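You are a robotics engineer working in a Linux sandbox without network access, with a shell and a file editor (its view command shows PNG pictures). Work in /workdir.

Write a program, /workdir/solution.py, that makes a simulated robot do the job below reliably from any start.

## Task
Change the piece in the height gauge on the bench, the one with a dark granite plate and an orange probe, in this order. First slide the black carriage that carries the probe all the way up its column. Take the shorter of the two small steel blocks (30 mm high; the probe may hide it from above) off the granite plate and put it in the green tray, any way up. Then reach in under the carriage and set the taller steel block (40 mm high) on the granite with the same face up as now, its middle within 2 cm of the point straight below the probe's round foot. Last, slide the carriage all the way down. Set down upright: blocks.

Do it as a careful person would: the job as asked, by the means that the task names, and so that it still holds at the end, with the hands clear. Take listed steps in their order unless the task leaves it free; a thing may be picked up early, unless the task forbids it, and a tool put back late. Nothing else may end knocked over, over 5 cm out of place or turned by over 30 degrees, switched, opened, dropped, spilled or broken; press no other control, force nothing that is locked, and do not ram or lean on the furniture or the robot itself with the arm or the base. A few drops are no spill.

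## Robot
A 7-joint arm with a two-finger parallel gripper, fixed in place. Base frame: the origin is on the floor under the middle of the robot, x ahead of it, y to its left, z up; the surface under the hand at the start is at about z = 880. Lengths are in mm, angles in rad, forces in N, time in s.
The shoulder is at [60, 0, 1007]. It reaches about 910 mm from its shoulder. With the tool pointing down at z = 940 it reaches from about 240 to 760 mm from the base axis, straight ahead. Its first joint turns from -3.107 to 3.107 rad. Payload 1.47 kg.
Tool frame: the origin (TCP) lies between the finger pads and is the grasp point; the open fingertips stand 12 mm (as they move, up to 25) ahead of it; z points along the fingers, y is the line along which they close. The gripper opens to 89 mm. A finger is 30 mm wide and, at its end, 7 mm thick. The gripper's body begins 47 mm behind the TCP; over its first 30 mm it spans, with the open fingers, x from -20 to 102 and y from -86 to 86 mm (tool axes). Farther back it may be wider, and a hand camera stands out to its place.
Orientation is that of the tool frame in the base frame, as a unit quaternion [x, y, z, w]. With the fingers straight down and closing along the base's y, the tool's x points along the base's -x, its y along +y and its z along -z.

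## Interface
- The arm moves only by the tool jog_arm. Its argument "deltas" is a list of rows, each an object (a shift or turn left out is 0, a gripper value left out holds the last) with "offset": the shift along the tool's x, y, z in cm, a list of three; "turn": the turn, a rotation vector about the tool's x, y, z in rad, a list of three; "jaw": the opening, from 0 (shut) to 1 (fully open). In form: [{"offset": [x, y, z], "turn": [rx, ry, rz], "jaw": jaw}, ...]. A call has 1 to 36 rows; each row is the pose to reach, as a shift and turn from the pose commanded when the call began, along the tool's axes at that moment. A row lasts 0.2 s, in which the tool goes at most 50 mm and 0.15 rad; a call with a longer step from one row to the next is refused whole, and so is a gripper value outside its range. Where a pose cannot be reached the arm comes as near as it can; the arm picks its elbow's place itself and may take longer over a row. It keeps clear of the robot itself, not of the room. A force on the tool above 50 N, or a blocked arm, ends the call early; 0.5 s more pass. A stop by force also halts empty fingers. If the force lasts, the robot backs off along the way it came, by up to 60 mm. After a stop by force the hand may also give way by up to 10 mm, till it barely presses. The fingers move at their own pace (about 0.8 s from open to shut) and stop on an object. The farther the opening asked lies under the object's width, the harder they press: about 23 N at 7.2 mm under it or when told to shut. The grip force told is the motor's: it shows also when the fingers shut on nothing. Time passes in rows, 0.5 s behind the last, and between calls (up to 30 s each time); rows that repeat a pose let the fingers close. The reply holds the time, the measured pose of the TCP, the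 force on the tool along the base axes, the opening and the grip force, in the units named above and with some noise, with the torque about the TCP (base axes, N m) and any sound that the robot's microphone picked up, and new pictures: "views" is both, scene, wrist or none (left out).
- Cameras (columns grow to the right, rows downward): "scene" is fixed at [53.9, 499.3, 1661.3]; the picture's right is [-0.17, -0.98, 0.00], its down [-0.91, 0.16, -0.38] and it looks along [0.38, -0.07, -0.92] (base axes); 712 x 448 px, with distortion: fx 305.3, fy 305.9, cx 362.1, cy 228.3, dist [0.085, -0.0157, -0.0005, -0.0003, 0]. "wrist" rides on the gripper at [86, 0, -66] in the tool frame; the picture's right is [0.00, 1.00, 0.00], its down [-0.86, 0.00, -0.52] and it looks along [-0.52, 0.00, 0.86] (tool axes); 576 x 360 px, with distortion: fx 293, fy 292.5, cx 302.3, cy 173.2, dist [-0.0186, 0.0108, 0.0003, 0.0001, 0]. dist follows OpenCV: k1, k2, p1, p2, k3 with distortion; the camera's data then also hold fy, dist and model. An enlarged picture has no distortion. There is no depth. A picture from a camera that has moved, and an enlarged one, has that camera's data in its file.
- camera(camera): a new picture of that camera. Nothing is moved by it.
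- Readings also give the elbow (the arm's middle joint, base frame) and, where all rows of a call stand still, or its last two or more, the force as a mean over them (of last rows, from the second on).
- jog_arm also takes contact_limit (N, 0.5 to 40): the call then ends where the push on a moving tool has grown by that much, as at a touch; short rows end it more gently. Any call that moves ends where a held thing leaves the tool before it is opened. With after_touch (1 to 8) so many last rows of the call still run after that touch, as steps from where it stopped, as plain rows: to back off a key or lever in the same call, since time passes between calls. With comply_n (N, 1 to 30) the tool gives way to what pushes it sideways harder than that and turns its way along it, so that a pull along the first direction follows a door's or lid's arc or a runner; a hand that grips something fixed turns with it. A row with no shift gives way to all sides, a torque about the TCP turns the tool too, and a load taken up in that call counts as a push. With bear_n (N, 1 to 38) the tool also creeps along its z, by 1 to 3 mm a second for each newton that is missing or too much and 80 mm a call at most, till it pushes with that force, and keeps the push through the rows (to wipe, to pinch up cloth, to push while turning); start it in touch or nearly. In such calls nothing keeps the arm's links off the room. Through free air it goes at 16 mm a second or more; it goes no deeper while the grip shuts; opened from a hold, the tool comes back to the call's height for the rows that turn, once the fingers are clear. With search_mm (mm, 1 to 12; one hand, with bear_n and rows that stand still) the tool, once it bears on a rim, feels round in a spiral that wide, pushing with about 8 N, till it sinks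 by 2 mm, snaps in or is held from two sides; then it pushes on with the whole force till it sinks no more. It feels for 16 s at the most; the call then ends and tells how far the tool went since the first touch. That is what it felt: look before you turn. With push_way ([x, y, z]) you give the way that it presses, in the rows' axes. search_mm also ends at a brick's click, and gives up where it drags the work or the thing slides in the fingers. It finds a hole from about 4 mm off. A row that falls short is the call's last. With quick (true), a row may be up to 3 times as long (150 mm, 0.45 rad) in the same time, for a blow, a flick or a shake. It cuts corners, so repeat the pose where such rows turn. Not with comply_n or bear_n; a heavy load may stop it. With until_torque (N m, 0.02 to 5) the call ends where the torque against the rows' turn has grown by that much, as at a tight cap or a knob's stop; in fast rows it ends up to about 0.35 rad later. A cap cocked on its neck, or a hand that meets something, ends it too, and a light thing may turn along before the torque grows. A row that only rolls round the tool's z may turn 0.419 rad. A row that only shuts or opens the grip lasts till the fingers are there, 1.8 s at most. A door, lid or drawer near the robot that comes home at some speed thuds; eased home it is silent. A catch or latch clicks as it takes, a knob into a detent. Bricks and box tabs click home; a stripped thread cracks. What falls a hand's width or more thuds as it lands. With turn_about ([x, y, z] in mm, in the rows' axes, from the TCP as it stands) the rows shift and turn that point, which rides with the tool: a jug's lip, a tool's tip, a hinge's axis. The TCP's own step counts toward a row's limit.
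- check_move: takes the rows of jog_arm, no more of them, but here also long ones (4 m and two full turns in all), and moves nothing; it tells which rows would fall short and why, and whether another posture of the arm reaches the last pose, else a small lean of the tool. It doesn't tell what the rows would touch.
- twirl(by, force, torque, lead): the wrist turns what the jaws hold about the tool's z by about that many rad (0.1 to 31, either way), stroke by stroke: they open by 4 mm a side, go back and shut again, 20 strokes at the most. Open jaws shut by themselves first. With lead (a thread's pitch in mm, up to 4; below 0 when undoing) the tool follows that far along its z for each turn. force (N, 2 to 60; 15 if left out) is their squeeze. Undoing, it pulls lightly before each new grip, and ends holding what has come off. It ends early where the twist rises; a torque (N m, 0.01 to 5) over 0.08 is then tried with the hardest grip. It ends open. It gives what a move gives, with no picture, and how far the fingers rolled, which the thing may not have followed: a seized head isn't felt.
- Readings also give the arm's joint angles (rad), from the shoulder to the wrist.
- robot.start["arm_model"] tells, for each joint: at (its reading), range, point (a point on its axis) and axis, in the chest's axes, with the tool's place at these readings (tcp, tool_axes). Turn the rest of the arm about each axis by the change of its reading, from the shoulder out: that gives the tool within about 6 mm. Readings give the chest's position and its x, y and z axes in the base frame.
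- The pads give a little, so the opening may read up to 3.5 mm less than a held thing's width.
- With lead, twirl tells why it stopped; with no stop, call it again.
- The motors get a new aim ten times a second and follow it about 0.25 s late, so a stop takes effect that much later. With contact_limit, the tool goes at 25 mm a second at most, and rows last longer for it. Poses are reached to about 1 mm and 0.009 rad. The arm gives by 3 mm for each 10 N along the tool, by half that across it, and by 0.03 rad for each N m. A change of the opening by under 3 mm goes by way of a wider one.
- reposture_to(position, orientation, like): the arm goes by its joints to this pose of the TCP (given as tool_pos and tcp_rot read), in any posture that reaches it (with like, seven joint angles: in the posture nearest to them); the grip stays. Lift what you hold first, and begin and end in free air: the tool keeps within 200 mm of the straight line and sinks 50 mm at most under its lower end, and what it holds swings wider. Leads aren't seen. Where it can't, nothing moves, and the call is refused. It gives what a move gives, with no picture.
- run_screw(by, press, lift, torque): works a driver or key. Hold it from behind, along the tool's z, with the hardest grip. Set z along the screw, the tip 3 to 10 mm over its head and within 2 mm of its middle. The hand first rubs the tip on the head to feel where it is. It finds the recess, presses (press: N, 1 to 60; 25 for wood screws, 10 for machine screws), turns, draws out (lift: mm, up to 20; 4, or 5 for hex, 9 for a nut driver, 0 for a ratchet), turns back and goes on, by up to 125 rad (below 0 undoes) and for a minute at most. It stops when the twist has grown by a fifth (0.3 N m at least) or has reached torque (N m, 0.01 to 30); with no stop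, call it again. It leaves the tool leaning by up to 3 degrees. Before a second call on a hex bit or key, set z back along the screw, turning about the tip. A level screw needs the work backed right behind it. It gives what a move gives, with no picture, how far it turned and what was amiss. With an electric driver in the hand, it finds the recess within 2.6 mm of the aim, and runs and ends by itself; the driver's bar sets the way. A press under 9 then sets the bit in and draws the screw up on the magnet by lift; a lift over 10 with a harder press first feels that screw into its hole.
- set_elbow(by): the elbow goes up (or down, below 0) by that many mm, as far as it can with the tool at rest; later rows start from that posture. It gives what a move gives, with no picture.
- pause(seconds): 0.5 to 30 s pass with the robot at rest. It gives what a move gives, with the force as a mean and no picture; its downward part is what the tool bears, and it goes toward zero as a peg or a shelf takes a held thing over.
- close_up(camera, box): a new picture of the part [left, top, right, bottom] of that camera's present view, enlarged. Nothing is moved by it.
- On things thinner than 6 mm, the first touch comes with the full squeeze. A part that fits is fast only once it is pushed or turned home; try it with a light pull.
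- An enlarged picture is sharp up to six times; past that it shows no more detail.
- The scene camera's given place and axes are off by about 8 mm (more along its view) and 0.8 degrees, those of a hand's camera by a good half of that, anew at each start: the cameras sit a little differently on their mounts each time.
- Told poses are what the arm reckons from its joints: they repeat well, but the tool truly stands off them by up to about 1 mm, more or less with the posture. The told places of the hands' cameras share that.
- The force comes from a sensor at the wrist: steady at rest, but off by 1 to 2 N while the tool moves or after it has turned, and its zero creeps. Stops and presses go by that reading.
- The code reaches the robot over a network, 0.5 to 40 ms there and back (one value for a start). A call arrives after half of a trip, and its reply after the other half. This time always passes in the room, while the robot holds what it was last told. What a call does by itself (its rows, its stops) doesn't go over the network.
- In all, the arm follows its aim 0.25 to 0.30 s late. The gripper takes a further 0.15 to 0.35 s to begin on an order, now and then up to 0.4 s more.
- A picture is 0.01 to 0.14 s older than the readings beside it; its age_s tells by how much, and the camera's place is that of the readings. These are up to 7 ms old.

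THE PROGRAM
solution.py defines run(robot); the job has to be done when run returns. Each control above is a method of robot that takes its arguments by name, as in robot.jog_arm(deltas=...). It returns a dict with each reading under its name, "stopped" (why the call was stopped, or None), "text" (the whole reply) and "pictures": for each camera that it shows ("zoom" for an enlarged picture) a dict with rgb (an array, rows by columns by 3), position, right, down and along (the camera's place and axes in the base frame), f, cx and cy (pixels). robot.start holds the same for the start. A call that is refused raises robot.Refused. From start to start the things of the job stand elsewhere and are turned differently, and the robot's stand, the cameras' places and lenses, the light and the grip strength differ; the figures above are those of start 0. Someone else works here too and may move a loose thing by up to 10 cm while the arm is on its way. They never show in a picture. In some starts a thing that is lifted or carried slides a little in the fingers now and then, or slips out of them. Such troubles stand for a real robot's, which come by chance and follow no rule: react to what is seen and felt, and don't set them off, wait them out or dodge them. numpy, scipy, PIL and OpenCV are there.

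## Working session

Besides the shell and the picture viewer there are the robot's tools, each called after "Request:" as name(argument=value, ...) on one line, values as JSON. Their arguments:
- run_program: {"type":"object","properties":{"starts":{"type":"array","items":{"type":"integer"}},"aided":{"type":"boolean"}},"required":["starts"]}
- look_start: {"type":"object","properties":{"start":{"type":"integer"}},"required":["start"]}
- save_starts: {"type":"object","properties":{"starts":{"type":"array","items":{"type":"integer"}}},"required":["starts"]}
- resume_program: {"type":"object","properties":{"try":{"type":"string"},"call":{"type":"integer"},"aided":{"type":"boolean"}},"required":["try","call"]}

Start 0 reads:
time: 0.0
tool_pos: [285.5, 144.9, 1307.5]
tcp_rot: [0.0, 1.0, 0.001, 0.0]
force: [0.0, 0.0, 0.0]
torque: [0.0, 0.0, 0.0]
opening: 88.8
grasp_force: 0.1
joint angles: [1.018, -0.368, -0.257, 1.332, -0.11, 2.164, -2.426]
elbow: [41.0, -57.2, 1299.1]
chest position: [0.1, 0.2, 1007.0]
chest axes: [[1.0, 0.0004, 0.0], [-0.0004, 1.0, 0.0], [0.0, 0.0, 1.0]]
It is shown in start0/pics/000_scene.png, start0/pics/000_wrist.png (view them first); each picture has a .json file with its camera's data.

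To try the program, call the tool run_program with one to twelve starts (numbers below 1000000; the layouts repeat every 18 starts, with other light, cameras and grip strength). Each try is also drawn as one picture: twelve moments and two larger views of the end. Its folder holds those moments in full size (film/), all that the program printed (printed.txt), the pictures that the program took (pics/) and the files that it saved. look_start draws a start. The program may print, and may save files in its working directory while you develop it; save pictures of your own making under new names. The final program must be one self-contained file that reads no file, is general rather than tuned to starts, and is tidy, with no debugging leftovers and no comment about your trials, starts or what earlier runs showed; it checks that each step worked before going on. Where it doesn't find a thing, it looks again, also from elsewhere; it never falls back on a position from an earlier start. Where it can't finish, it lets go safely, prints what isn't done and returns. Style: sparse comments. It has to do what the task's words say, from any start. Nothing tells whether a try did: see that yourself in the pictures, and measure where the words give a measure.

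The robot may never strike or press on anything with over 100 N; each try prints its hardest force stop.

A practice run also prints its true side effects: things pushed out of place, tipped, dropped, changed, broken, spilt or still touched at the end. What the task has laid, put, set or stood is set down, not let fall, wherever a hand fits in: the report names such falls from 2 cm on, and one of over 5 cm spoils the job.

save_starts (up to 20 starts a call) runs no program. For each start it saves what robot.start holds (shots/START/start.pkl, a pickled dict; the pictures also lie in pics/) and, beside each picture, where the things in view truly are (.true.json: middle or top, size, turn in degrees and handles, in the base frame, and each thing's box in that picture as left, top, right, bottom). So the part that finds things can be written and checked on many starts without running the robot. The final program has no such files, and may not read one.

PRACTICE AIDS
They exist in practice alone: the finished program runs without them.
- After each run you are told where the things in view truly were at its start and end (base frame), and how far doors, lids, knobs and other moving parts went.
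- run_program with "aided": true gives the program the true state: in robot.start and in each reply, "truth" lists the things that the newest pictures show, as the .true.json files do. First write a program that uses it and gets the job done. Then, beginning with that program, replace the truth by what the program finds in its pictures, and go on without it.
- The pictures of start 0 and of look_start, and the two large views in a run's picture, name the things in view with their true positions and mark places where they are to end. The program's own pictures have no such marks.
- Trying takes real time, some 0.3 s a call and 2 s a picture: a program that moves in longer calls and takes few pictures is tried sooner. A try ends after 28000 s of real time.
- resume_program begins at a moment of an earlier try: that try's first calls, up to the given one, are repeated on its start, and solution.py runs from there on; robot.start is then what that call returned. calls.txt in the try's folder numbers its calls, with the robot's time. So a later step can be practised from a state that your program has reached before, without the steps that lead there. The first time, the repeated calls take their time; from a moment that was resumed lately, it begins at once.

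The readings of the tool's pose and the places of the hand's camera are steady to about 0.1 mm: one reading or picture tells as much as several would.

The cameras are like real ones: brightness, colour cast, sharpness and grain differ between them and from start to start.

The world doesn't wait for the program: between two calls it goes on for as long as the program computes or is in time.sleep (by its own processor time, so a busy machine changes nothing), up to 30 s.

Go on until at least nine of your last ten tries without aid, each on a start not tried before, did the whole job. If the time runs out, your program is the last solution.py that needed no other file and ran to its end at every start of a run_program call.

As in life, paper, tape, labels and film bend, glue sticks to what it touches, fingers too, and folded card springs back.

```bash
cd /workdir; ls -laR . | head -50; cat start0/pics/*.json; nproc; python3 -V
```

```text
.:
total 16
drwxr-xr-x  4 agent agent 4096 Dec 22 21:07 .
drwxr-xr-x 22 root  root  4096 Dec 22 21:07 ..
drwxr-xr-x  2 agent agent 4096 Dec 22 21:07 pics
drwxr-xr-x  3 agent agent 4096 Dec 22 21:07 start0

./pics:
total 8
drwxr-xr-x 2 agent agent 4096 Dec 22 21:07 .
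drwxr-xr-x 4 agent agent 4096 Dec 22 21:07 ..

./start0:
total 12
drwxr-xr-x 3 agent agent 4096 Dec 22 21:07 .
drwxr-xr-x 4 agent agent 4096 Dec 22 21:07 ..
drwxr-xr-x 2 agent agent 4096 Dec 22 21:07 pics

./start0/pics:
total 820
drwxr-xr-x 2 agent agent   4096 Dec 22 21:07 .
drwxr-xr-x 3 agent agent   4096 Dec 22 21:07 ..
-rw-r--r-- 1 agent agent    272 Jan  1  1970 000_scene.json
-rw-r--r-- 1 agent agent 517772 Jan  1  1970 000_scene.png
-rw-r--r-- 1 agent agent    271 Jan  1  1970 000_wrist.json
-rw-r--r-- 1 agent agent 301368 Jan  1  1970 000_wrist.png
{"position": [53.9, 499.3, 1661.3], "right": [-0.1727, -0.985, 0.0], "down": [-0.9103, 0.1596, -0.382], "along": [0.3763, -0.066, -0.9241], "f": 305.3, "cx": 362.1, "cy": 228.3, "fy": 305.9, "dist": [0.085, -0.0157, -0.0005, -0.0003, 0], "model": "radial", "age_s": 0.065}{"position": [199.3, 143.8, 1374.2], "right": [0.0004, 1.0, 0.0009], "down": [0.8556, -0.0008, 0.5177], "along": [0.5177, 0.0005, -0.8556], "f": 293.0, "cx": 302.3, "cy": 173.2, "fy": 292.5, "dist": [-0.0186, 0.0108, 0.0003, 0.0001, 0], "model": "radial", "age_s": 0.047}2
Python 3.13.15
```

View /workdir/start0/pics/000_scene.png

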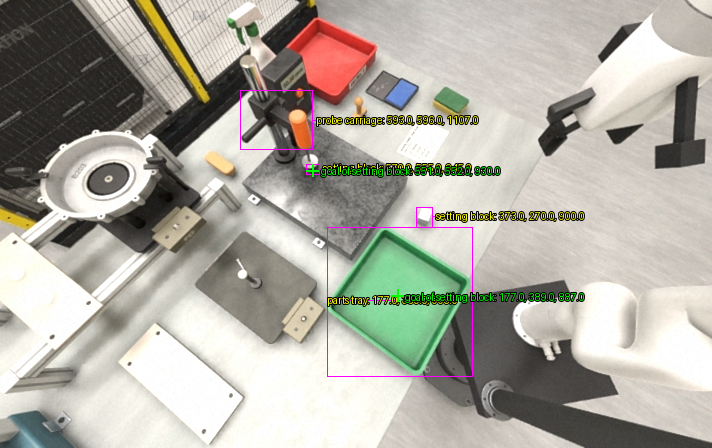

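View /workdir/start0/pics/000_wrist.png

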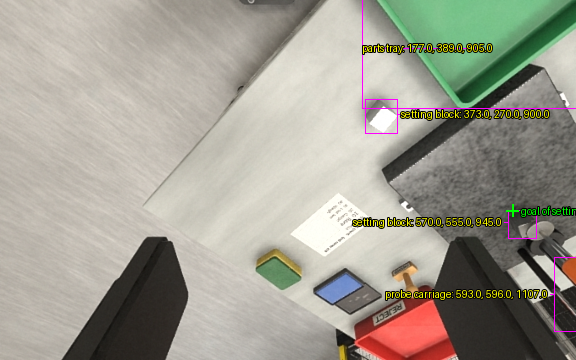

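Request:
save_starts(starts=[0,1,2,3,4,5,6,7,8,9,10,11,12,13,14,15,16,17])

```text
shots/0: start.pkl, pics/000_scene.true.json, pics/000_wrist.true.json
shots/1: start.pkl, pics/000_scene.true.json, pics/000_wrist.true.json
shots/2: start.pkl, pics/000_scene.true.json, pics/000_wrist.true.json
shots/3: start.pkl, pics/000_scene.true.json, pics/000_wrist.true.json
start 4: the simulator could not run this start; take another
shots/5: start.pkl, pics/000_scene.true.json, pics/000_wrist.true.json
shots/6: start.pkl, pics/000_scene.true.json, pics/000_wrist.true.json
shots/7: start.pkl, pics/000_scene.true.json, pics/000_wrist.true.json
shots/8: start.pkl, pics/000_scene.true.json, pics/000_wrist.true.json
shots/9: start.pkl, pics/000_scene.true.json, pics/000_wrist.true.json
shots/10: start.pkl, pics/000_scene.true.json, pics/000_wrist.true.json
shots/11: start.pkl, pics/000_scene.true.json, pics/000_wrist.true.json
shots/12: start.pkl, pics/000_scene.true.json, pics/000_wrist.true.json
shots/13: start.pkl, pics/000_scene.true.json, pics/000_wrist.true.json
shots/14: start.pkl, pics/000_scene.true.json, pics/000_wrist.true.json
shots/15: start.pkl, pics/000_scene.true.json, pics/000_wrist.true.json
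start 16: the simulator could not run this start; take another
shots/17: start.pkl, pics/000_scene.true.json, pics/000_wrist.true.json
```

```bash
cd /workdir; ls -R shots/0; cat shots/0/pics/*.true.json; python3 -c "
import pickle
s=pickle.load(open('shots/0/start.pkl','rb'))
for k,v in s.items():
    if k=='pictures':
        for c,p in v.items(): print(c,{a:(b if a!='rgb' else b.shape) for a,b in p.items()})
    else: print(k,v)
"
```

```text
shots/0:
pics
start.pkl

shots/0/pics:
000_scene.json
000_scene.png
000_scene.true.json
000_wrist.json
000_wrist.png
000_wrist.true.json
{"time_s": 0.0, "things": [{"name": "probe carriage", "centre": [593.0, 596.0, 1107.0], "handles": [[558.0, 658.0, 1110.0]], "moves": "slides", "axis": [0.0, 0.0, -1.0], "now": 40.0, "shut_open": [0.0, 90.0], "box": [240, 90, 312, 149]}, {"name": "setting block", "centre": [570.0, 555.0, 945.0], "size": [35.0, 30.0, 30.0], "yaw": 32.0, "tilt": 0, "foot_top_z": [930.0, 960.0], "box": [306, 164, 319, 174]}, {"name": "parts tray", "centre": [177.0, 389.0, 905.0], "size": [250.0, 250.0, 50.0], "yaw": -45.0, "tilt": 0, "foot_top_z": [880.0, 930.0], "box": [327, 227, 472, 376]}, {"name": "setting block", "centre": [373.0, 270.0, 900.0], "size": [35.0, 30.0, 40.0], "yaw": 147.0, "tilt": 0, "foot_top_z": [880.0, 920.0], "box": [416, 207, 432, 227]}, {"name": "probe spot", "top": [551.0, 552.0, 930.0], "size": [50.0, 50.0], "yaw": -45.0}]}{"time_s": 0.0, "things": [{"name": "probe carriage", "centre": [593.0, 596.0, 1107.0], "handles": [[558.0, 658.0, 1110.0]], "moves": "slides", "axis": [0.0, 0.0, -1.0], "now": 40.0, "shut_open": [0.0, 90.0], "box": [554, 257, 607, 331]}, {"name": "setting block", "centre": [570.0, 555.0, 945.0], "size": [35.0, 30.0, 30.0], "yaw": 32.0, "tilt": 0, "foot_top_z": [930.0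, 960.0], "box": [508, 210, 536, 238]}, {"name": "parts tray", "centre": [177.0, 389.0, 905.0], "size": [250.0, 250.0, 50.0], "yaw": -45.0, "tilt": 0, "foot_top_z": [880.0, 930.0], "box": [362, -16, 607, 108]}, {"name": "setting block", "centre": [373.0, 270.0, 900.0], "size": [35.0, 30.0, 40.0], "yaw": 147.0, "tilt": 0, "foot_top_z": [880.0, 920.0], "box": [365, 99, 397, 133]}, {"name": "probe spot", "top": [551.0, 552.0, 930.0], "size": [50.0, 50.0], "yaw": -45.0}]}stopped None
text time: 0.0
tool_pos: [285.5, 144.9, 1307.5]
tcp_rot: [0.0, 1.0, 0.001, 0.0]
force: [0.0, 0.0, 0.0]
torque: [0.0, 0.0, 0.0]
opening: 88.8
grasp_force: 0.1
joint angles: [1.018, -0.368, -0.257, 1.332, -0.11, 2.164, -2.426]
elbow: [41.0, -57.2, 1299.1]
chest position: [0.1, 0.2, 1007.0]
chest axes: [[1.0, 0.0004, 0.0], [-0.0004, 1.0, 0.0], [0.0, 0.0, 1.0]]
time 0.0
tool_pos [285.5, 144.9, 1307.5]
tcp_rot [0.0, 1.0, 0.001, 0.0]
force [0.0, 0.0, 0.0]
torque [0.0, 0.0, 0.0]
opening 88.8
grasp_force 0.1
joint angles [1.018, -0.368, -0.257, 1.332, -0.11, 2.164, -2.426]
elbow [41.0, -57.2, 1299.1]
chest position [0.1, 0.2, 1007.0]
chest axes [[1.0, 0.0004, 0.0], [-0.0004, 1.0, 0.0], [0.0, 0.0, 1.0]]
scene {'position': array([  53.9,  499.3, 1661.3]), 'right': array([-0.1727, -0.985 ,  0.    ]), 'down': array([-0.9103,  0.1596, -0.382 ]), 'along': array([ 0.3763, -0.066 , -0.9241]), 'f': 305.3, 'cx': 362.1, 'cy': 228.3, 'fy': 305.9, 'dist': array([ 0.085 , -0.0157, -0.0005, -0.0003,  0.    ]), 'model': 'radial', 'age_s': 0.065, 'rgb': (448, 712, 3)}
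wrist {'position': array([ 199.3,  143.8, 1374.2]), 'right': array([4.e-04, 1.e+00, 9.e-04]), 'down': array([ 8.556e-01, -8.000e-04,  5.177e-01]), 'along': array([ 5.177e-01,  5.000e-04, -8.556e-01]), 'f': 293.0, 'cx': 302.3, 'cy': 173.2, 'fy': 292.5, 'dist': array([-0.0186,  0.0108,  0.0003,  0.0001,  0.    ]), 'model': 'radial', 'age_s': 0.047, 'rgb': (360, 576, 3)}
arm_model {'at': [1.01788, -0.36896, -0.25709, 1.33134, -0.1103, 2.16456, -2.42653], 'range': [[-3.05433, 3.05433], [-2.02458, 2.05949], [-3.05433, 3.05433], [-0.05236, 3.15905], [-3.05433, 3.05433], [-1.65806, 3.10669], [-3.05433, 3.05433]], 'point': [[60.0, 0.0, 0.0], [60.0, 0.0, 0.0], [4.5, -89.9, 273.3], [40.7, -56.6, 291.6], [228.0, 94.6, 547.2], [228.0, 94.6, 547.2], [285.4, 144.6, 450.3]], 'axis': [[0.0, 0.0, 1.0], [-0.851, 0.5252, 0.0], [-0.1894, -0.3069, 0.9327], [-0.6984, 0.7098, 0.0917], [0.6255, 0.5431, 0.5601], [-0.6559, 0.7548, 0.0006], [0.0002, 0.001, -1.0]], 'slides': [False, False, False, False, False, False, False], 'tcp': [285.4, 144.7, 300.5], 'tool_axes': [[-1.0, -0.0003, -0.0002], [-0.0003, 1.0, 0.001], [0.0002, 0.001, -1.0]]}
```

```bash
cd /workdir; python3 -c "
import pickle,json,glob,os
for i in range(18):
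    if not os.path.exists(f'shots/{i}/start.pkl'): continue
    s=pickle.load(open(f'shots/{i}/start.pkl','rb'))
    print('==',i,s['tool_pos'],s['tcp_rot'],s['joint angles'],s['chest position'],s['pictures']['scene']['position'],s['pictures']['scene']['along'],s['pictures']['scene']['f'],s['pictures']['wrist']['f'])
    t=json.load(open(f'shots/{i}/pics/000_scene.true.json'))
    for th in t['things']:
        print('   ',{k:v for k,v in th.items() if k not in('box','moves','axis','tilt')})
"
python3 -c "
from PIL import Image
import os
ids=[i for i in range(18) if os.path.exists(f'/workdir/shots/{i}/start.pkl')]
import pickle
for n in range(4):
    im=Image.new('RGB',(712*2,448*2))
    for k,i in enumerate(ids[n*4:n*4+4]):
        s=pickle.load(open(f'/workdir/shots/{i}/start.pkl','rb'))
        im.paste(Image.fromarray(s['pictures']['scene']['rgb']),(712*(k%2),448*(k//2)))
    im.save(f'/workdir/pics/m{n}.png')
"
```

```text
== 0 [285.5, 144.9, 1307.5] [0.0, 1.0, 0.001, 0.0] [1.018, -0.368, -0.257, 1.332, -0.11, 2.164, -2.426] [0.1, 0.2, 1007.0] [  53.9  499.3 1661.3] [ 0.3763 -0.066  -0.9241] 305.3 293.0
    {'name': 'probe carriage', 'centre': [593.0, 596.0, 1107.0], 'handles': [[558.0, 658.0, 1110.0]], 'now': 40.0, 'shut_open': [0.0, 90.0]}
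    {'name': 'setting block', 'centre': [570.0, 555.0, 945.0], 'size': [35.0, 30.0, 30.0], 'yaw': 32.0, 'foot_top_z': [930.0, 960.0]}
    {'name': 'parts tray', 'centre': [177.0, 389.0, 905.0], 'size': [250.0, 250.0, 50.0], 'yaw': -45.0, 'foot_top_z': [880.0, 930.0]}
    {'name': 'setting block', 'centre': [373.0, 270.0, 900.0], 'size': [35.0, 30.0, 40.0], 'yaw': 147.0, 'foot_top_z': [880.0, 920.0]}
    {'name': 'probe spot', 'top': [551.0, 552.0, 930.0], 'size': [50.0, 50.0], 'yaw': -45.0}
== 1 [42.0, 318.3, 1259.5] [0.0, 1.0, -0.001, 0.001] [1.611, -0.319, 0.012, 1.491, 0.003, 1.972, -1.518] [-0.0, 0.0, 1007.1] [ 217.2  647.4 1690.2] [-0.2655 -0.2495 -0.9313] 227.4 293.0
    {'name': 'probe carriage', 'centre': [522.0, 596.0, 1107.0], 'handles': [[488.0, 658.0, 1110.0]], 'now': 40.0, 'shut_open': [0.0, 90.0]}
    {'name': 'setting block', 'centre': [481.0, 552.0, 945.0], 'size': [35.0, 30.0, 30.0], 'yaw': -45.0, 'foot_top_z': [930.0, 960.0]}
    {'name': 'parts tray', 'centre': [181.0, 335.0, 905.0], 'size': [250.0, 250.0, 50.0], 'yaw': -135.0, 'foot_top_z': [880.0, 930.0]}
    {'name': 'setting block', 'centre': [317.0, 52.0, 900.0], 'size': [35.0, 30.0, 40.0], 'yaw': 5.0, 'foot_top_z': [880.0, 920.0]}
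    {'name': 'probe spot', 'top': [481.0, 552.0, 930.0], 'size': [50.0, 50.0], 'yaw': -45.0}
== 2 [303.8, -254.1, 1260.0] [0.0, 1.0, 0.0, 0.0] [-0.438, -0.225, -0.281, 1.393, -0.068, 1.965, 2.403] [0.0, 0.2, 1006.8] [ 406.9  495.9 1693.3] [ 0.6588 -0.3922 -0.642 ] 227.4 293.0
    {'name': 'probe carriage', 'centre': [596.0, -522.0, 1107.0], 'handles': [[658.0, -488.0, 1110.0]], 'now': 40.0, 'shut_open': [0.0, 90.0]}
    {'name': 'setting block', 'centre': [552.0, -481.0, 945.0], 'size': [35.0, 30.0, 30.0], 'yaw': -135.0, 'foot_top_z': [930.0, 960.0]}
    {'name': 'parts tray', 'centre': [344.0, -148.0, 905.0], 'size': [250.0, 250.0, 50.0], 'yaw': -48.0, 'foot_top_z': [880.0, 930.0]}
    {'name': 'setting block', 'centre': [149.0, -267.0, 900.0], 'size': [35.0, 30.0, 40.0], 'yaw': -60.0, 'foot_top_z': [880.0, 920.0]}
    {'name': 'probe spot', 'top': [552.0, -481.0, 930.0], 'size': [50.0, 50.0], 'yaw': -135.0}
    {'name': 'probe plunger', 'centre': [552.0, -481.0, 1002.0], 'now': -0.0, 'shut_open': [0.0, 60.0]}
== 3 [156.3, 279.6, 1260.4] [-0.001, 1.0, 0.001, 0.0] [1.229, -0.389, 0.005, 1.546, 0.003, 1.984, -1.908] [-0.2, 0.1, 1007.1] [  54.5  644.7 1532.2] [ 0.4313 -0.5055 -0.7473] 290.4 293.0
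    {'name': 'probe carriage', 'centre': [593.0, 526.0, 1107.0], 'handles': [[558.0, 587.0, 1110.0]], 'now': 40.0, 'shut_open': [0.0, 90.0]}
    {'name': 'setting block', 'centre': [551.0, 481.0, 945.0], 'size': [35.0, 30.0, 30.0], 'yaw': -45.0, 'foot_top_z': [930.0, 960.0]}
    {'name': 'parts tray', 'centre': [161.0, 289.0, 905.0], 'size': [250.0, 250.0, 50.0], 'yaw': 49.0, 'foot_top_z': [880.0, 930.0]}
    {'name': 'setting block', 'centre': [558.0, 36.0, 900.0], 'size': [35.0, 30.0, 40.0], 'yaw': 168.0, 'foot_top_z': [880.0, 920.0]}
    {'name': 'probe spot', 'top': [551.0, 481.0, 930.0], 'size': [50.0, 50.0], 'yaw': -45.0}
== 5 [301.2, 108.8, 1287.5] [0.0, 1.0, 0.0, 0.0] [1.208, -0.485, -0.407, 1.454, -0.22, 2.129, -2.416] [0.0, -0.1, 1007.1] [  54.3  496.6 1502. ] [ 0.4084 -0.3197 -0.855 ] 227.4 293.0
    {'name': 'probe carriage', 'centre': [593.0, 596.0, 1107.0], 'handles': [[558.0, 658.0, 1110.0]], 'now': 40.0, 'shut_open': [0.0, 90.0]}
    {'name': 'setting block', 'centre': [532.0, 549.0, 945.0], 'size': [35.0, 30.0, 30.0], 'yaw': 72.0, 'foot_top_z': [930.0, 960.0]}
    {'name': 'parts tray', 'centre': [177.0, 389.0, 905.0], 'size': [250.0, 250.0, 50.0], 'yaw': -45.0, 'foot_top_z': [880.0, 930.0]}
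    {'name': 'setting block', 'centre': [423.0, 129.0, 900.0], 'size': [35.0, 30.0, 40.0], 'yaw': -46.0, 'foot_top_z': [880.0, 920.0]}
    {'name': 'probe spot', 'top': [551.0, 552.0, 930.0], 'size': [50.0, 50.0], 'yaw': -45.0}
== 6 [305.3, -245.2, 1260.4] [0.0, 1.0, -0.001, 0.001] [-0.478, -0.241, -0.23, 1.408, -0.059, 1.965, 2.417] [-0.3, -0.2, 1007.0] [ 405.5  644.7 1663.9] [ 0.5324 -0.504  -0.6801] 257.1 293.0
    {'name': 'probe carriage', 'centre': [526.0, -664.0, 1107.0], 'handles': [[587.0, -629.0, 1110.0]], 'now': 40.0, 'shut_open': [0.0, 90.0]}
    {'name': 'setting block', 'centre': [484.0, -612.0, 945.0], 'size': [35.0, 30.0, 30.0], 'yaw': -84.0, 'foot_top_z': [930.0, 960.0]}
    {'name': 'parts tray', 'centre': [318.0, -247.0, 905.0], 'size': [250.0, 250.0, 50.0], 'yaw': -135.0, 'foot_top_z': [880.0, 930.0]}
    {'name': 'setting block', 'centre': [52.0, -556.0, 900.0], 'size': [35.0, 30.0, 40.0], 'yaw': -99.0, 'foot_top_z': [880.0, 920.0]}
    {'name': 'probe spot', 'top': [481.0, -622.0, 930.0], 'size': [50.0, 50.0], 'yaw': -135.0}
== 7 [321.5, -223.9, 1260.0] [0.0, 1.0, 0.0, 0.0] [-0.559, -0.243, -0.112, 1.417, -0.03, 1.963, 2.463] [0.2, -0.1, 1007.1] [  55.4 -497.1 1502.4] [ 0.5093  0.2775 -0.8147] 276.0 293.0
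    {'name': 'probe carriage', 'centre': [526.0, -664.0, 1107.0], 'handles': [[587.0, -629.0, 1110.0]], 'now': 40.0, 'shut_open': [0.0, 90.0]}
    {'name': 'setting block', 'centre': [485.0, -641.0, 945.0], 'size': [35.0, 30.0, 30.0], 'yaw': -62.0, 'foot_top_z': [930.0, 960.0]}
    {'name': 'parts tray', 'centre': [318.0, -247.0, 905.0], 'size': [250.0, 250.0, 50.0], 'yaw': -135.0, 'foot_top_z': [880.0, 930.0]}
    {'name': 'setting block', 'centre': [125.0, -595.0, 900.0], 'size': [35.0, 30.0, 40.0], 'yaw': -28.0, 'foot_top_z': [880.0, 920.0]}
    {'name': 'probe spot', 'top': [481.0, -622.0, 930.0], 'size': [50.0, 50.0], 'yaw': -135.0}
== 8 [381.3, 89.4, 1259.9] [0.0, 1.0, 0.0, 0.0] [1.73, -0.574, -0.791, 1.414, -0.466, 2.105, -2.367] [0.0, 0.1, 1006.9] [  52.9  644.9 1691.4] [ 0.28   -0.4861 -0.8278] 317.0 293.0
    {'name': 'probe carriage', 'centre': [522.0, 596.0, 1107.0], 'handles': [[488.0, 658.0, 1110.0]], 'now': 40.0, 'shut_open': [0.0, 90.0]}
    {'name': 'setting block', 'centre': [481.0, 552.0, 945.0], 'size': [35.0, 30.0, 30.0], 'yaw': -45.0, 'foot_top_z': [930.0, 960.0]}
    {'name': 'parts tray', 'centre': [106.0, 389.0, 905.0], 'size': [250.0, 250.0, 50.0], 'yaw': -45.0, 'foot_top_z': [880.0, 930.0]}
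    {'name': 'setting block', 'centre': [434.0, 150.0, 900.0], 'size': [35.0, 30.0, 40.0], 'yaw': 45.0, 'foot_top_z': [880.0, 920.0]}
    {'name': 'probe spot', 'top': [481.0, 552.0, 930.0], 'size': [50.0, 50.0], 'yaw': -45.0}
    {'name': 'route card', 'centre': [562.0, 202.0, 880.0], 'size': [148.0, 105.0, 0.0], 'yaw': -42.0, 'foot_top_z': [880.0, 880.0]}
== 9 [321.9, 223.2, 1260.1] [0.0, 1.0, 0.0, 0.0] [0.723, -0.241, -0.012, 1.417, -0.003, 1.963, -2.433] [-0.1, 0.0, 1006.9] [  55.1  502.6 1691.2] [ 0.4876  0.2512 -0.8361] 257.8 293.0
    {'name': 'probe carriage', 'centre': [664.0, 525.0, 1107.0], 'handles': [[629.0, 587.0, 1110.0]], 'now': 40.0, 'shut_open': [0.0, 90.0]}
    {'name': 'setting block', 'centre': [622.0, 481.0, 945.0], 'size': [35.0, 30.0, 30.0], 'yaw': -45.0, 'foot_top_z': [930.0, 960.0]}
    {'name': 'parts tray', 'centre': [247.0, 318.0, 905.0], 'size': [250.0, 250.0, 50.0], 'yaw': -45.0, 'foot_top_z': [880.0, 930.0]}
    {'name': 'setting block', 'centre': [528.0, 188.0, 900.0], 'size': [35.0, 30.0, 40.0], 'yaw': -170.0, 'foot_top_z': [880.0, 920.0]}
    {'name': 'probe spot', 'top': [622.0, 481.0, 930.0], 'size': [50.0, 50.0], 'yaw': -45.0}
== 10 [368.3, 101.2, 1259.5] [0.0, 1.0, -0.002, 0.0] [1.604, -0.525, -0.726, 1.45, -0.391, 2.068, -2.386] [-0.1, 0.1, 1007.0] [  56.8  501.1 1663.2] [ 0.651   0.1011 -0.7523] 227.4 293.0
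    {'name': 'probe carriage', 'centre': [664.0, 525.0, 1107.0], 'handles': [[629.0, 587.0, 1110.0]], 'now': 40.0, 'shut_open': [0.0, 90.0]}
    {'name': 'setting block', 'centre': [639.0, 479.0, 945.0], 'size': [35.0, 30.0, 30.0], 'yaw': 23.0, 'foot_top_z': [930.0, 960.0]}
    {'name': 'parts tray', 'centre': [247.0, 318.0, 905.0], 'size': [250.0, 250.0, 50.0], 'yaw': -45.0, 'foot_top_z': [880.0, 930.0]}
    {'name': 'setting block', 'centre': [459.0, 284.0, 900.0], 'size': [35.0, 30.0, 40.0], 'yaw': 180.0, 'foot_top_z': [880.0, 920.0]}
    {'name': 'probe spot', 'top': [622.0, 481.0, 930.0], 'size': [50.0, 50.0], 'yaw': -45.0}
== 11 [362.4, 223.3, 1259.4] [0.0, 1.0, 0.0, -0.001] [0.548, -0.134, 0.073, 1.314, 0.012, 1.962, -2.515] [0.1, 0.1, 1007.1] [  56.   645.4 1532.7] [ 0.5689 -0.4431 -0.6928] 328.7 293.0
    {'name': 'probe carriage', 'centre': [841.0, 102.0, 1107.0], 'handles': [[860.0, 170.0, 1110.0]], 'now': 40.0, 'shut_open': [0.0, 90.0]}
    {'name': 'setting block', 'centre': [780.0, 100.0, 945.0], 'size': [35.0, 30.0, 30.0], 'yaw': -90.0, 'foot_top_z': [930.0, 960.0]}
    {'name': 'parts tray', 'centre': [400.0, 250.0, 905.0], 'size': [250.0, 250.0, 50.0], 'yaw': -90.0, 'foot_top_z': [880.0, 930.0]}
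    {'name': 'setting block', 'centre': [338.0, -210.0, 900.0], 'size': [35.0, 30.0, 40.0], 'yaw': -158.0, 'foot_top_z': [880.0, 920.0]}
    {'name': 'probe spot', 'top': [780.0, 100.0, 930.0], 'size': [50.0, 50.0], 'yaw': -90.0}
== 12 [320.2, -10.2, 1298.1] [-0.001, 1.0, 0.0, 0.001] [1.44, -0.667, -0.581, 1.361, -0.476, 2.302, -2.513] [-0.0, -0.1, 1006.9] [ 223.9  642.9 1504.3] [ 0.375  -0.678  -0.6322] 330.2 293.0
    {'name': 'probe carriage', 'centre': [841.0, 102.0, 1107.0], 'handles': [[860.0, 170.0, 1110.0]], 'now': 40.0, 'shut_open': [0.0, 90.0]}
    {'name': 'setting block', 'centre': [783.0, 87.0, 945.0], 'size': [35.0, 30.0, 30.0], 'yaw': -25.0, 'foot_top_z': [930.0, 960.0]}
    {'name': 'parts tray', 'centre': [400.0, 250.0, 905.0], 'size': [250.0, 250.0, 50.0], 'yaw': -90.0, 'foot_top_z': [880.0, 930.0]}
    {'name': 'setting block', 'centre': [420.0, 48.0, 900.0], 'size': [35.0, 30.0, 40.0], 'yaw': -105.0, 'foot_top_z': [880.0, 920.0]}
    {'name': 'probe spot', 'top': [780.0, 100.0, 930.0], 'size': [50.0, 50.0], 'yaw': -90.0}
== 13 [30.4, 318.8, 1260.0] [0.0, 1.0, 0.0, 0.0] [1.644, -0.314, 0.014, 1.485, 0.005, 1.97, -1.484] [0.1, 0.0, 1006.9] [ 394.6 -494.5 1663.9] [-0.5182  0.5248 -0.6753] 316.1 293.0
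    {'name': 'probe carriage', 'centre': [593.0, 526.0, 1107.0], 'handles': [[558.0, 587.0, 1110.0]], 'now': 40.0, 'shut_open': [0.0, 90.0]}
    {'name': 'setting block', 'centre': [567.0, 475.0, 945.0], 'size': [35.0, 30.0, 30.0], 'yaw': -155.0, 'foot_top_z': [930.0, 960.0]}
    {'name': 'parts tray', 'centre': [177.0, 318.0, 905.0], 'size': [250.0, 250.0, 50.0], 'yaw': -45.0, 'foot_top_z': [880.0, 930.0]}
    {'name': 'setting block', 'centre': [332.0, 132.0, 900.0], 'size': [35.0, 30.0, 40.0], 'yaw': 136.0, 'foot_top_z': [880.0, 920.0]}
    {'name': 'probe spot', 'top': [551.0, 481.0, 930.0], 'size': [50.0, 50.0], 'yaw': -45.0}
== 14 [-12.9, 395.0, 1259.5] [-0.001, 1.0, 0.0, 0.002] [1.787, -0.04, -0.031, 1.213, -0.005, 1.97, -1.388] [0.0, 0.1, 1006.9] [ 223.6  643.3 1692.8] [ 0.3422 -0.6433 -0.6849] 227.4 293.0
    {'name': 'probe carriage', 'centre': [522.0, 596.0, 1107.0], 'handles': [[488.0, 658.0, 1110.0]], 'now': 40.0, 'shut_open': [0.0, 90.0]}
    {'name': 'setting block', 'centre': [481.0, 552.0, 945.0], 'size': [35.0, 30.0, 30.0], 'yaw': -45.0, 'foot_top_z': [930.0, 960.0]}
    {'name': 'parts tray', 'centre': [117.0, 342.0, 905.0], 'size': [250.0, 250.0, 50.0], 'yaw': -44.0, 'foot_top_z': [880.0, 930.0]}
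    {'name': 'setting block', 'centre': [341.0, 246.0, 900.0], 'size': [35.0, 30.0, 40.0], 'yaw': 108.0, 'foot_top_z': [880.0, 920.0]}
    {'name': 'probe spot', 'top': [481.0, 552.0, 930.0], 'size': [50.0, 50.0], 'yaw': -45.0}
== 15 [319.2, 25.4, 1316.2] [0.0, 1.0, 0.0, 0.0] [1.4, -0.531, -0.59, 1.26, -0.386, 2.299, -2.529] [0.1, 0.1, 1006.9] [  52.7  492.2 1664.5] [ 0.2574 -0.743  -0.6178] 268.0 293.0
    {'name': 'probe carriage', 'centre': [841.0, 102.0, 1107.0], 'handles': [[860.0, 170.0, 1110.0]], 'now': 40.0, 'shut_open': [0.0, 90.0]}
    {'name': 'setting block', 'centre': [776.0, 108.0, 945.0], 'size': [35.0, 30.0, 30.0], 'yaw': -9.0, 'foot_top_z': [930.0, 960.0]}
    {'name': 'parts tray', 'centre': [361.0, 195.0, 905.0], 'size': [250.0, 250.0, 50.0], 'yaw': 2.0, 'foot_top_z': [880.0, 930.0]}
    {'name': 'setting block', 'centre': [342.0, -209.0, 900.0], 'size': [35.0, 30.0, 40.0], 'yaw': -135.0, 'foot_top_z': [880.0, 920.0]}
    {'name': 'probe spot', 'top': [780.0, 100.0, 930.0], 'size': [50.0, 50.0], 'yaw': -90.0}
== 17 [284.6, 147.2, 1311.0] [-0.002, 1.0, -0.001, -0.001] [0.894, -0.344, -0.185, 1.306, -0.075, 2.175, -2.466] [0.2, -0.0, 1006.9] [ 396.2 -491.8 1665.8] [-0.3606  0.7894 -0.4968] 302.5 293.0
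    {'name': 'probe carriage', 'centre': [452.0, 667.0, 1107.0], 'handles': [[417.0, 728.0, 1110.0]], 'now': 40.0, 'shut_open': [0.0, 90.0]}
    {'name': 'setting block', 'centre': [418.0, 636.0, 945.0], 'size': [35.0, 30.0, 30.0], 'yaw': -176.0, 'foot_top_z': [930.0, 960.0]}
    {'name': 'parts tray', 'centre': [27.0, 447.0, 905.0], 'size': [250.0, 250.0, 50.0], 'yaw': 47.0, 'foot_top_z': [880.0, 930.0]}
    {'name': 'setting block', 'centre': [280.0, 250.0, 900.0], 'size': [35.0, 30.0, 40.0], 'yaw': -19.0, 'foot_top_z': [880.0, 920.0]}
    {'name': 'probe spot', 'top': [410.0, 622.0, 930.0], 'size': [50.0, 50.0], 'yaw': -45.0}
```

View /workdir/pics/m0.png

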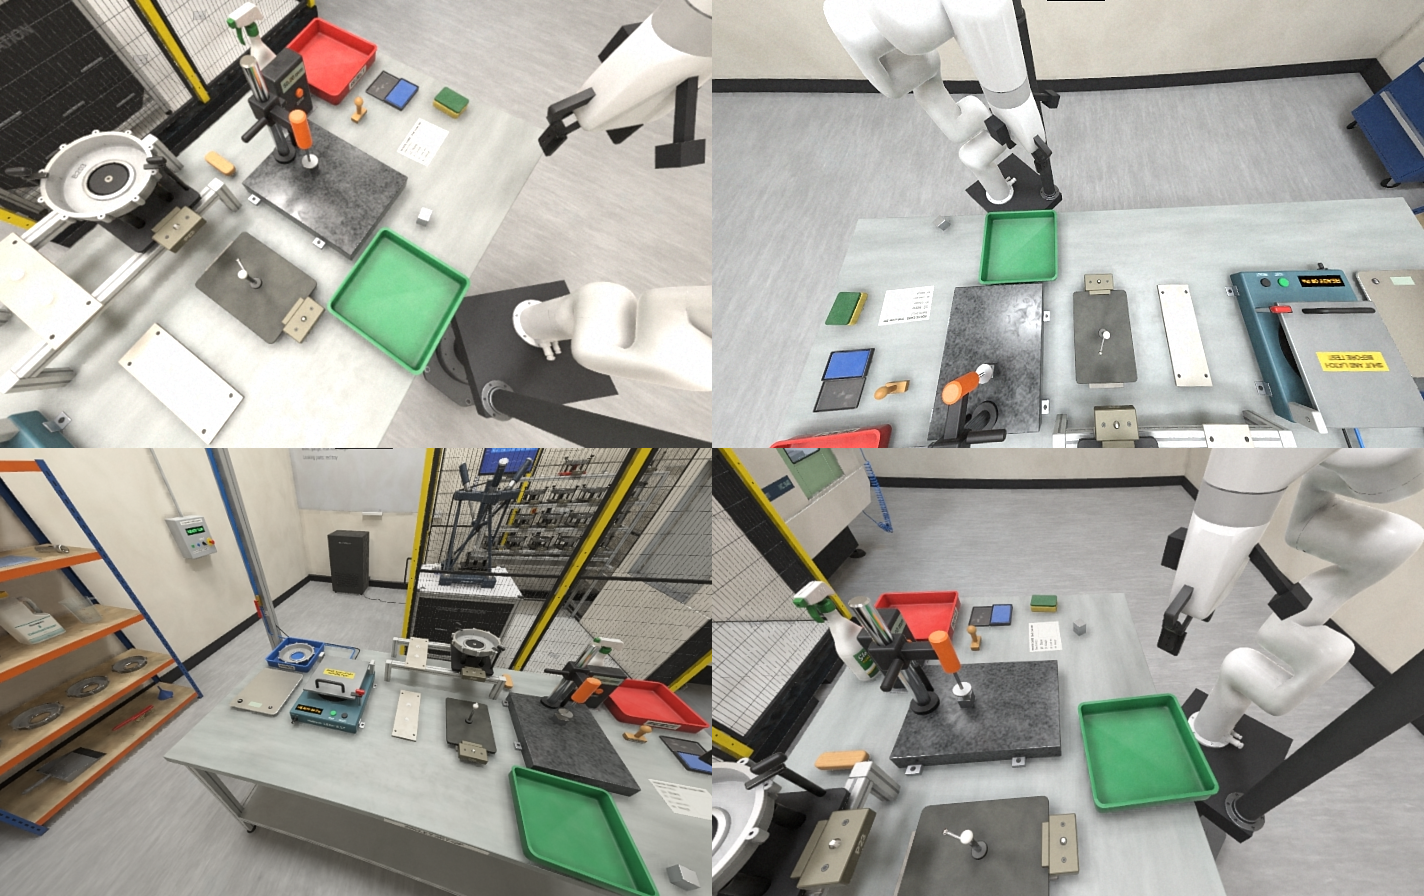

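View /workdir/pics/m1.png

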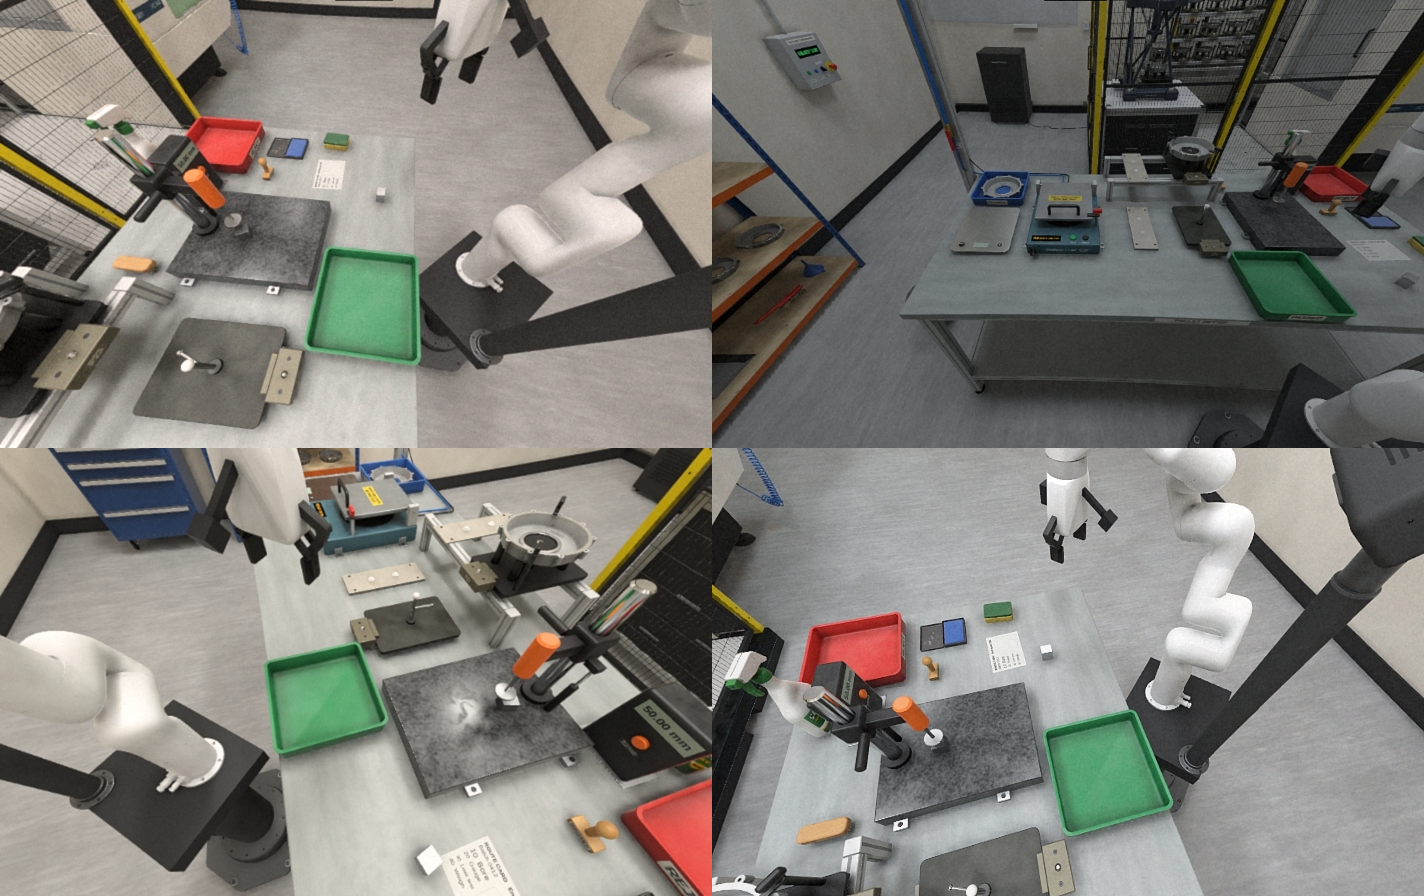

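View /workdir/pics/m2.png

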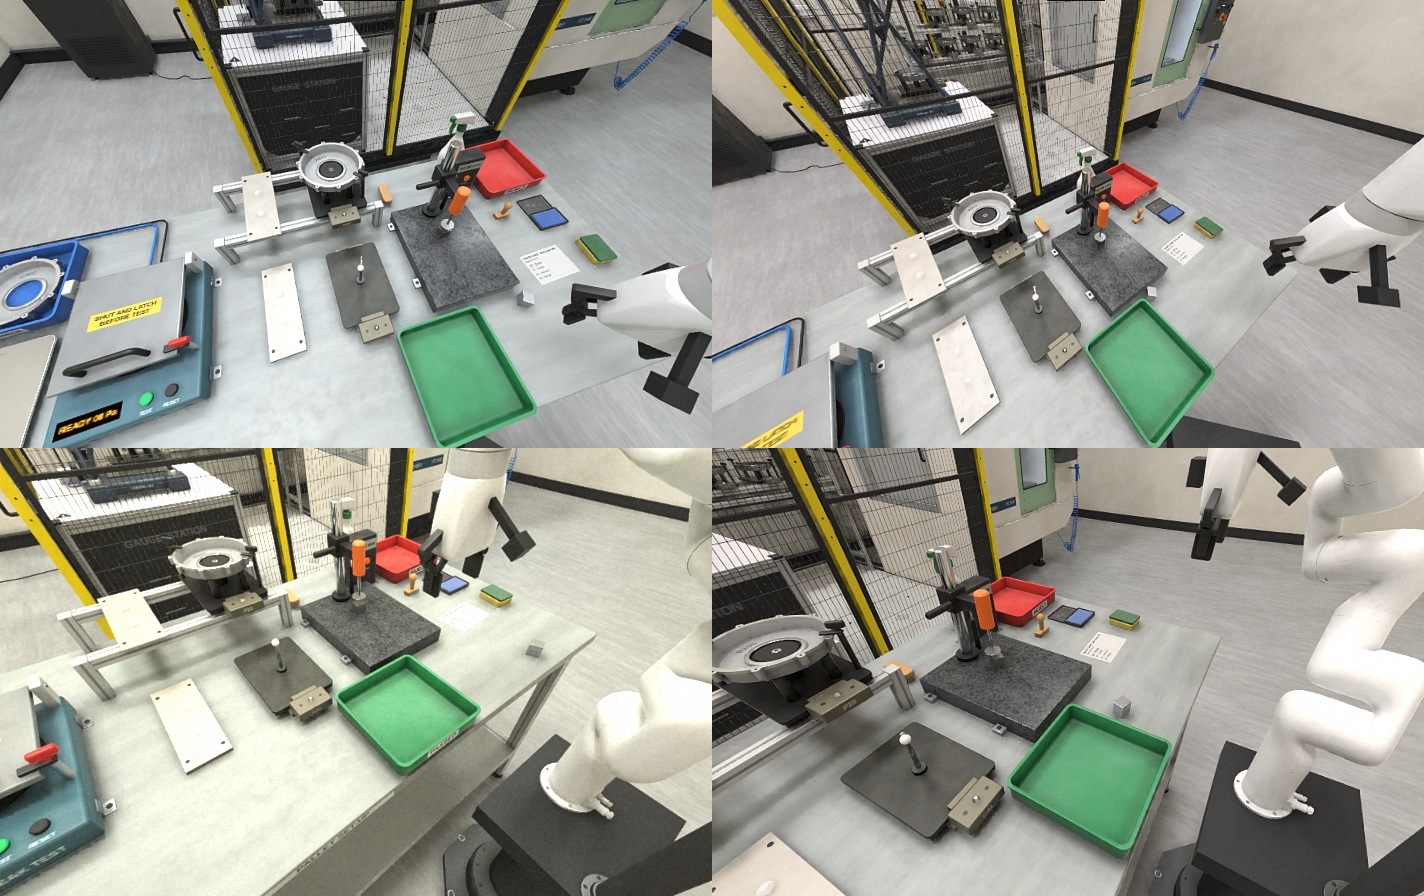

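View /workdir/pics/m3.png

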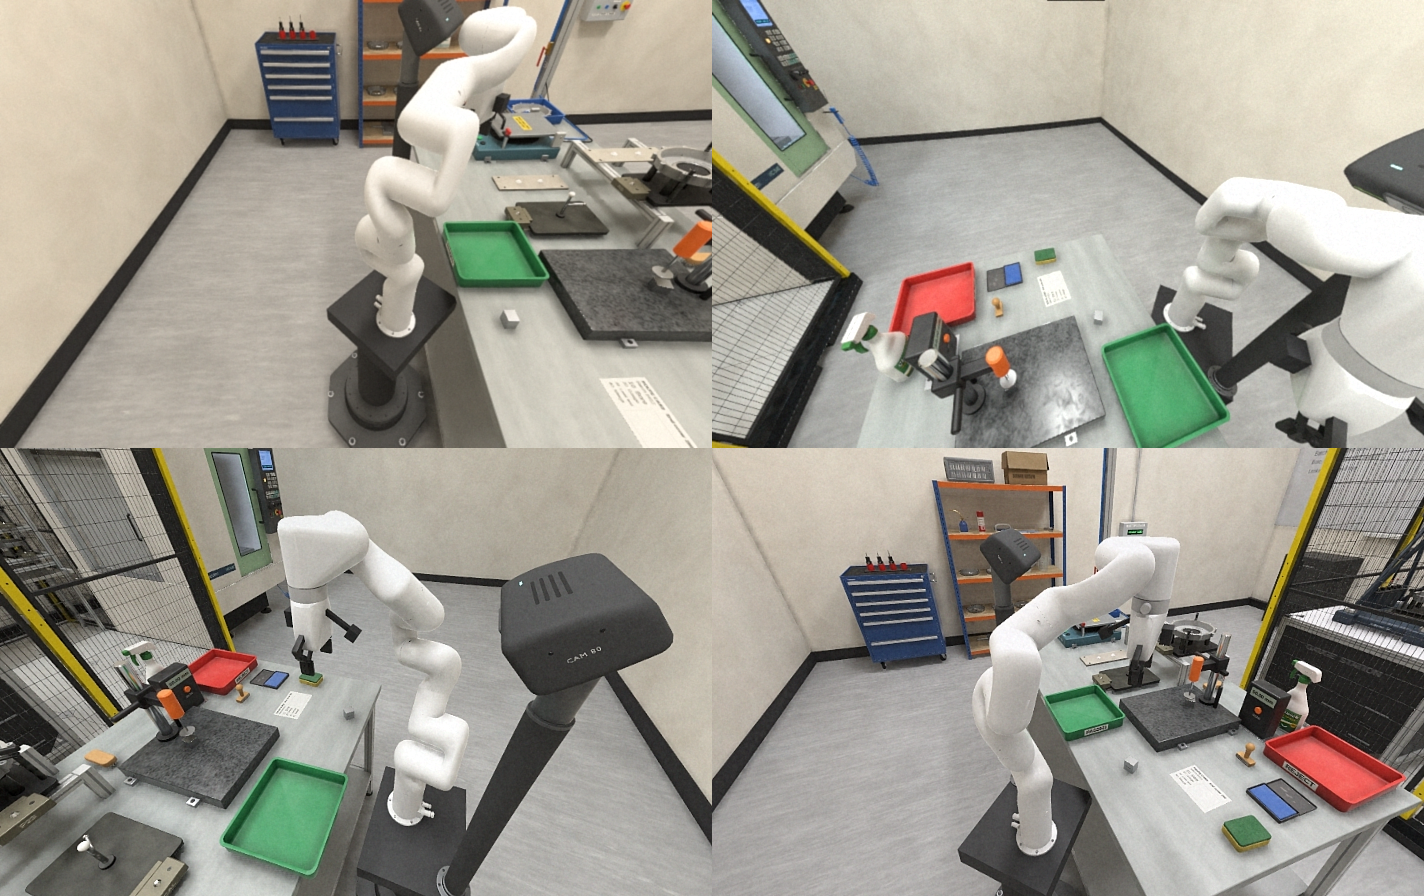

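```bash
cd /workdir; python3 -c "
from PIL import Image
import os
ids=[i for i in range(18) if os.path.exists(f'/workdir/shots/{i}/start.pkl')]
import pickle
im=Image.new('RGB',(576*3,360*3))
for k,i in enumerate(ids[:9]):
    s=pickle.load(open(f'/workdir/shots/{i}/start.pkl','rb'))
    im.paste(Image.fromarray(s['pictures']['wrist']['rgb']),(576*(k%3),360*(k//3)))
im.save(f'/workdir/pics/w.png')
"
```

```text
(no output)
```

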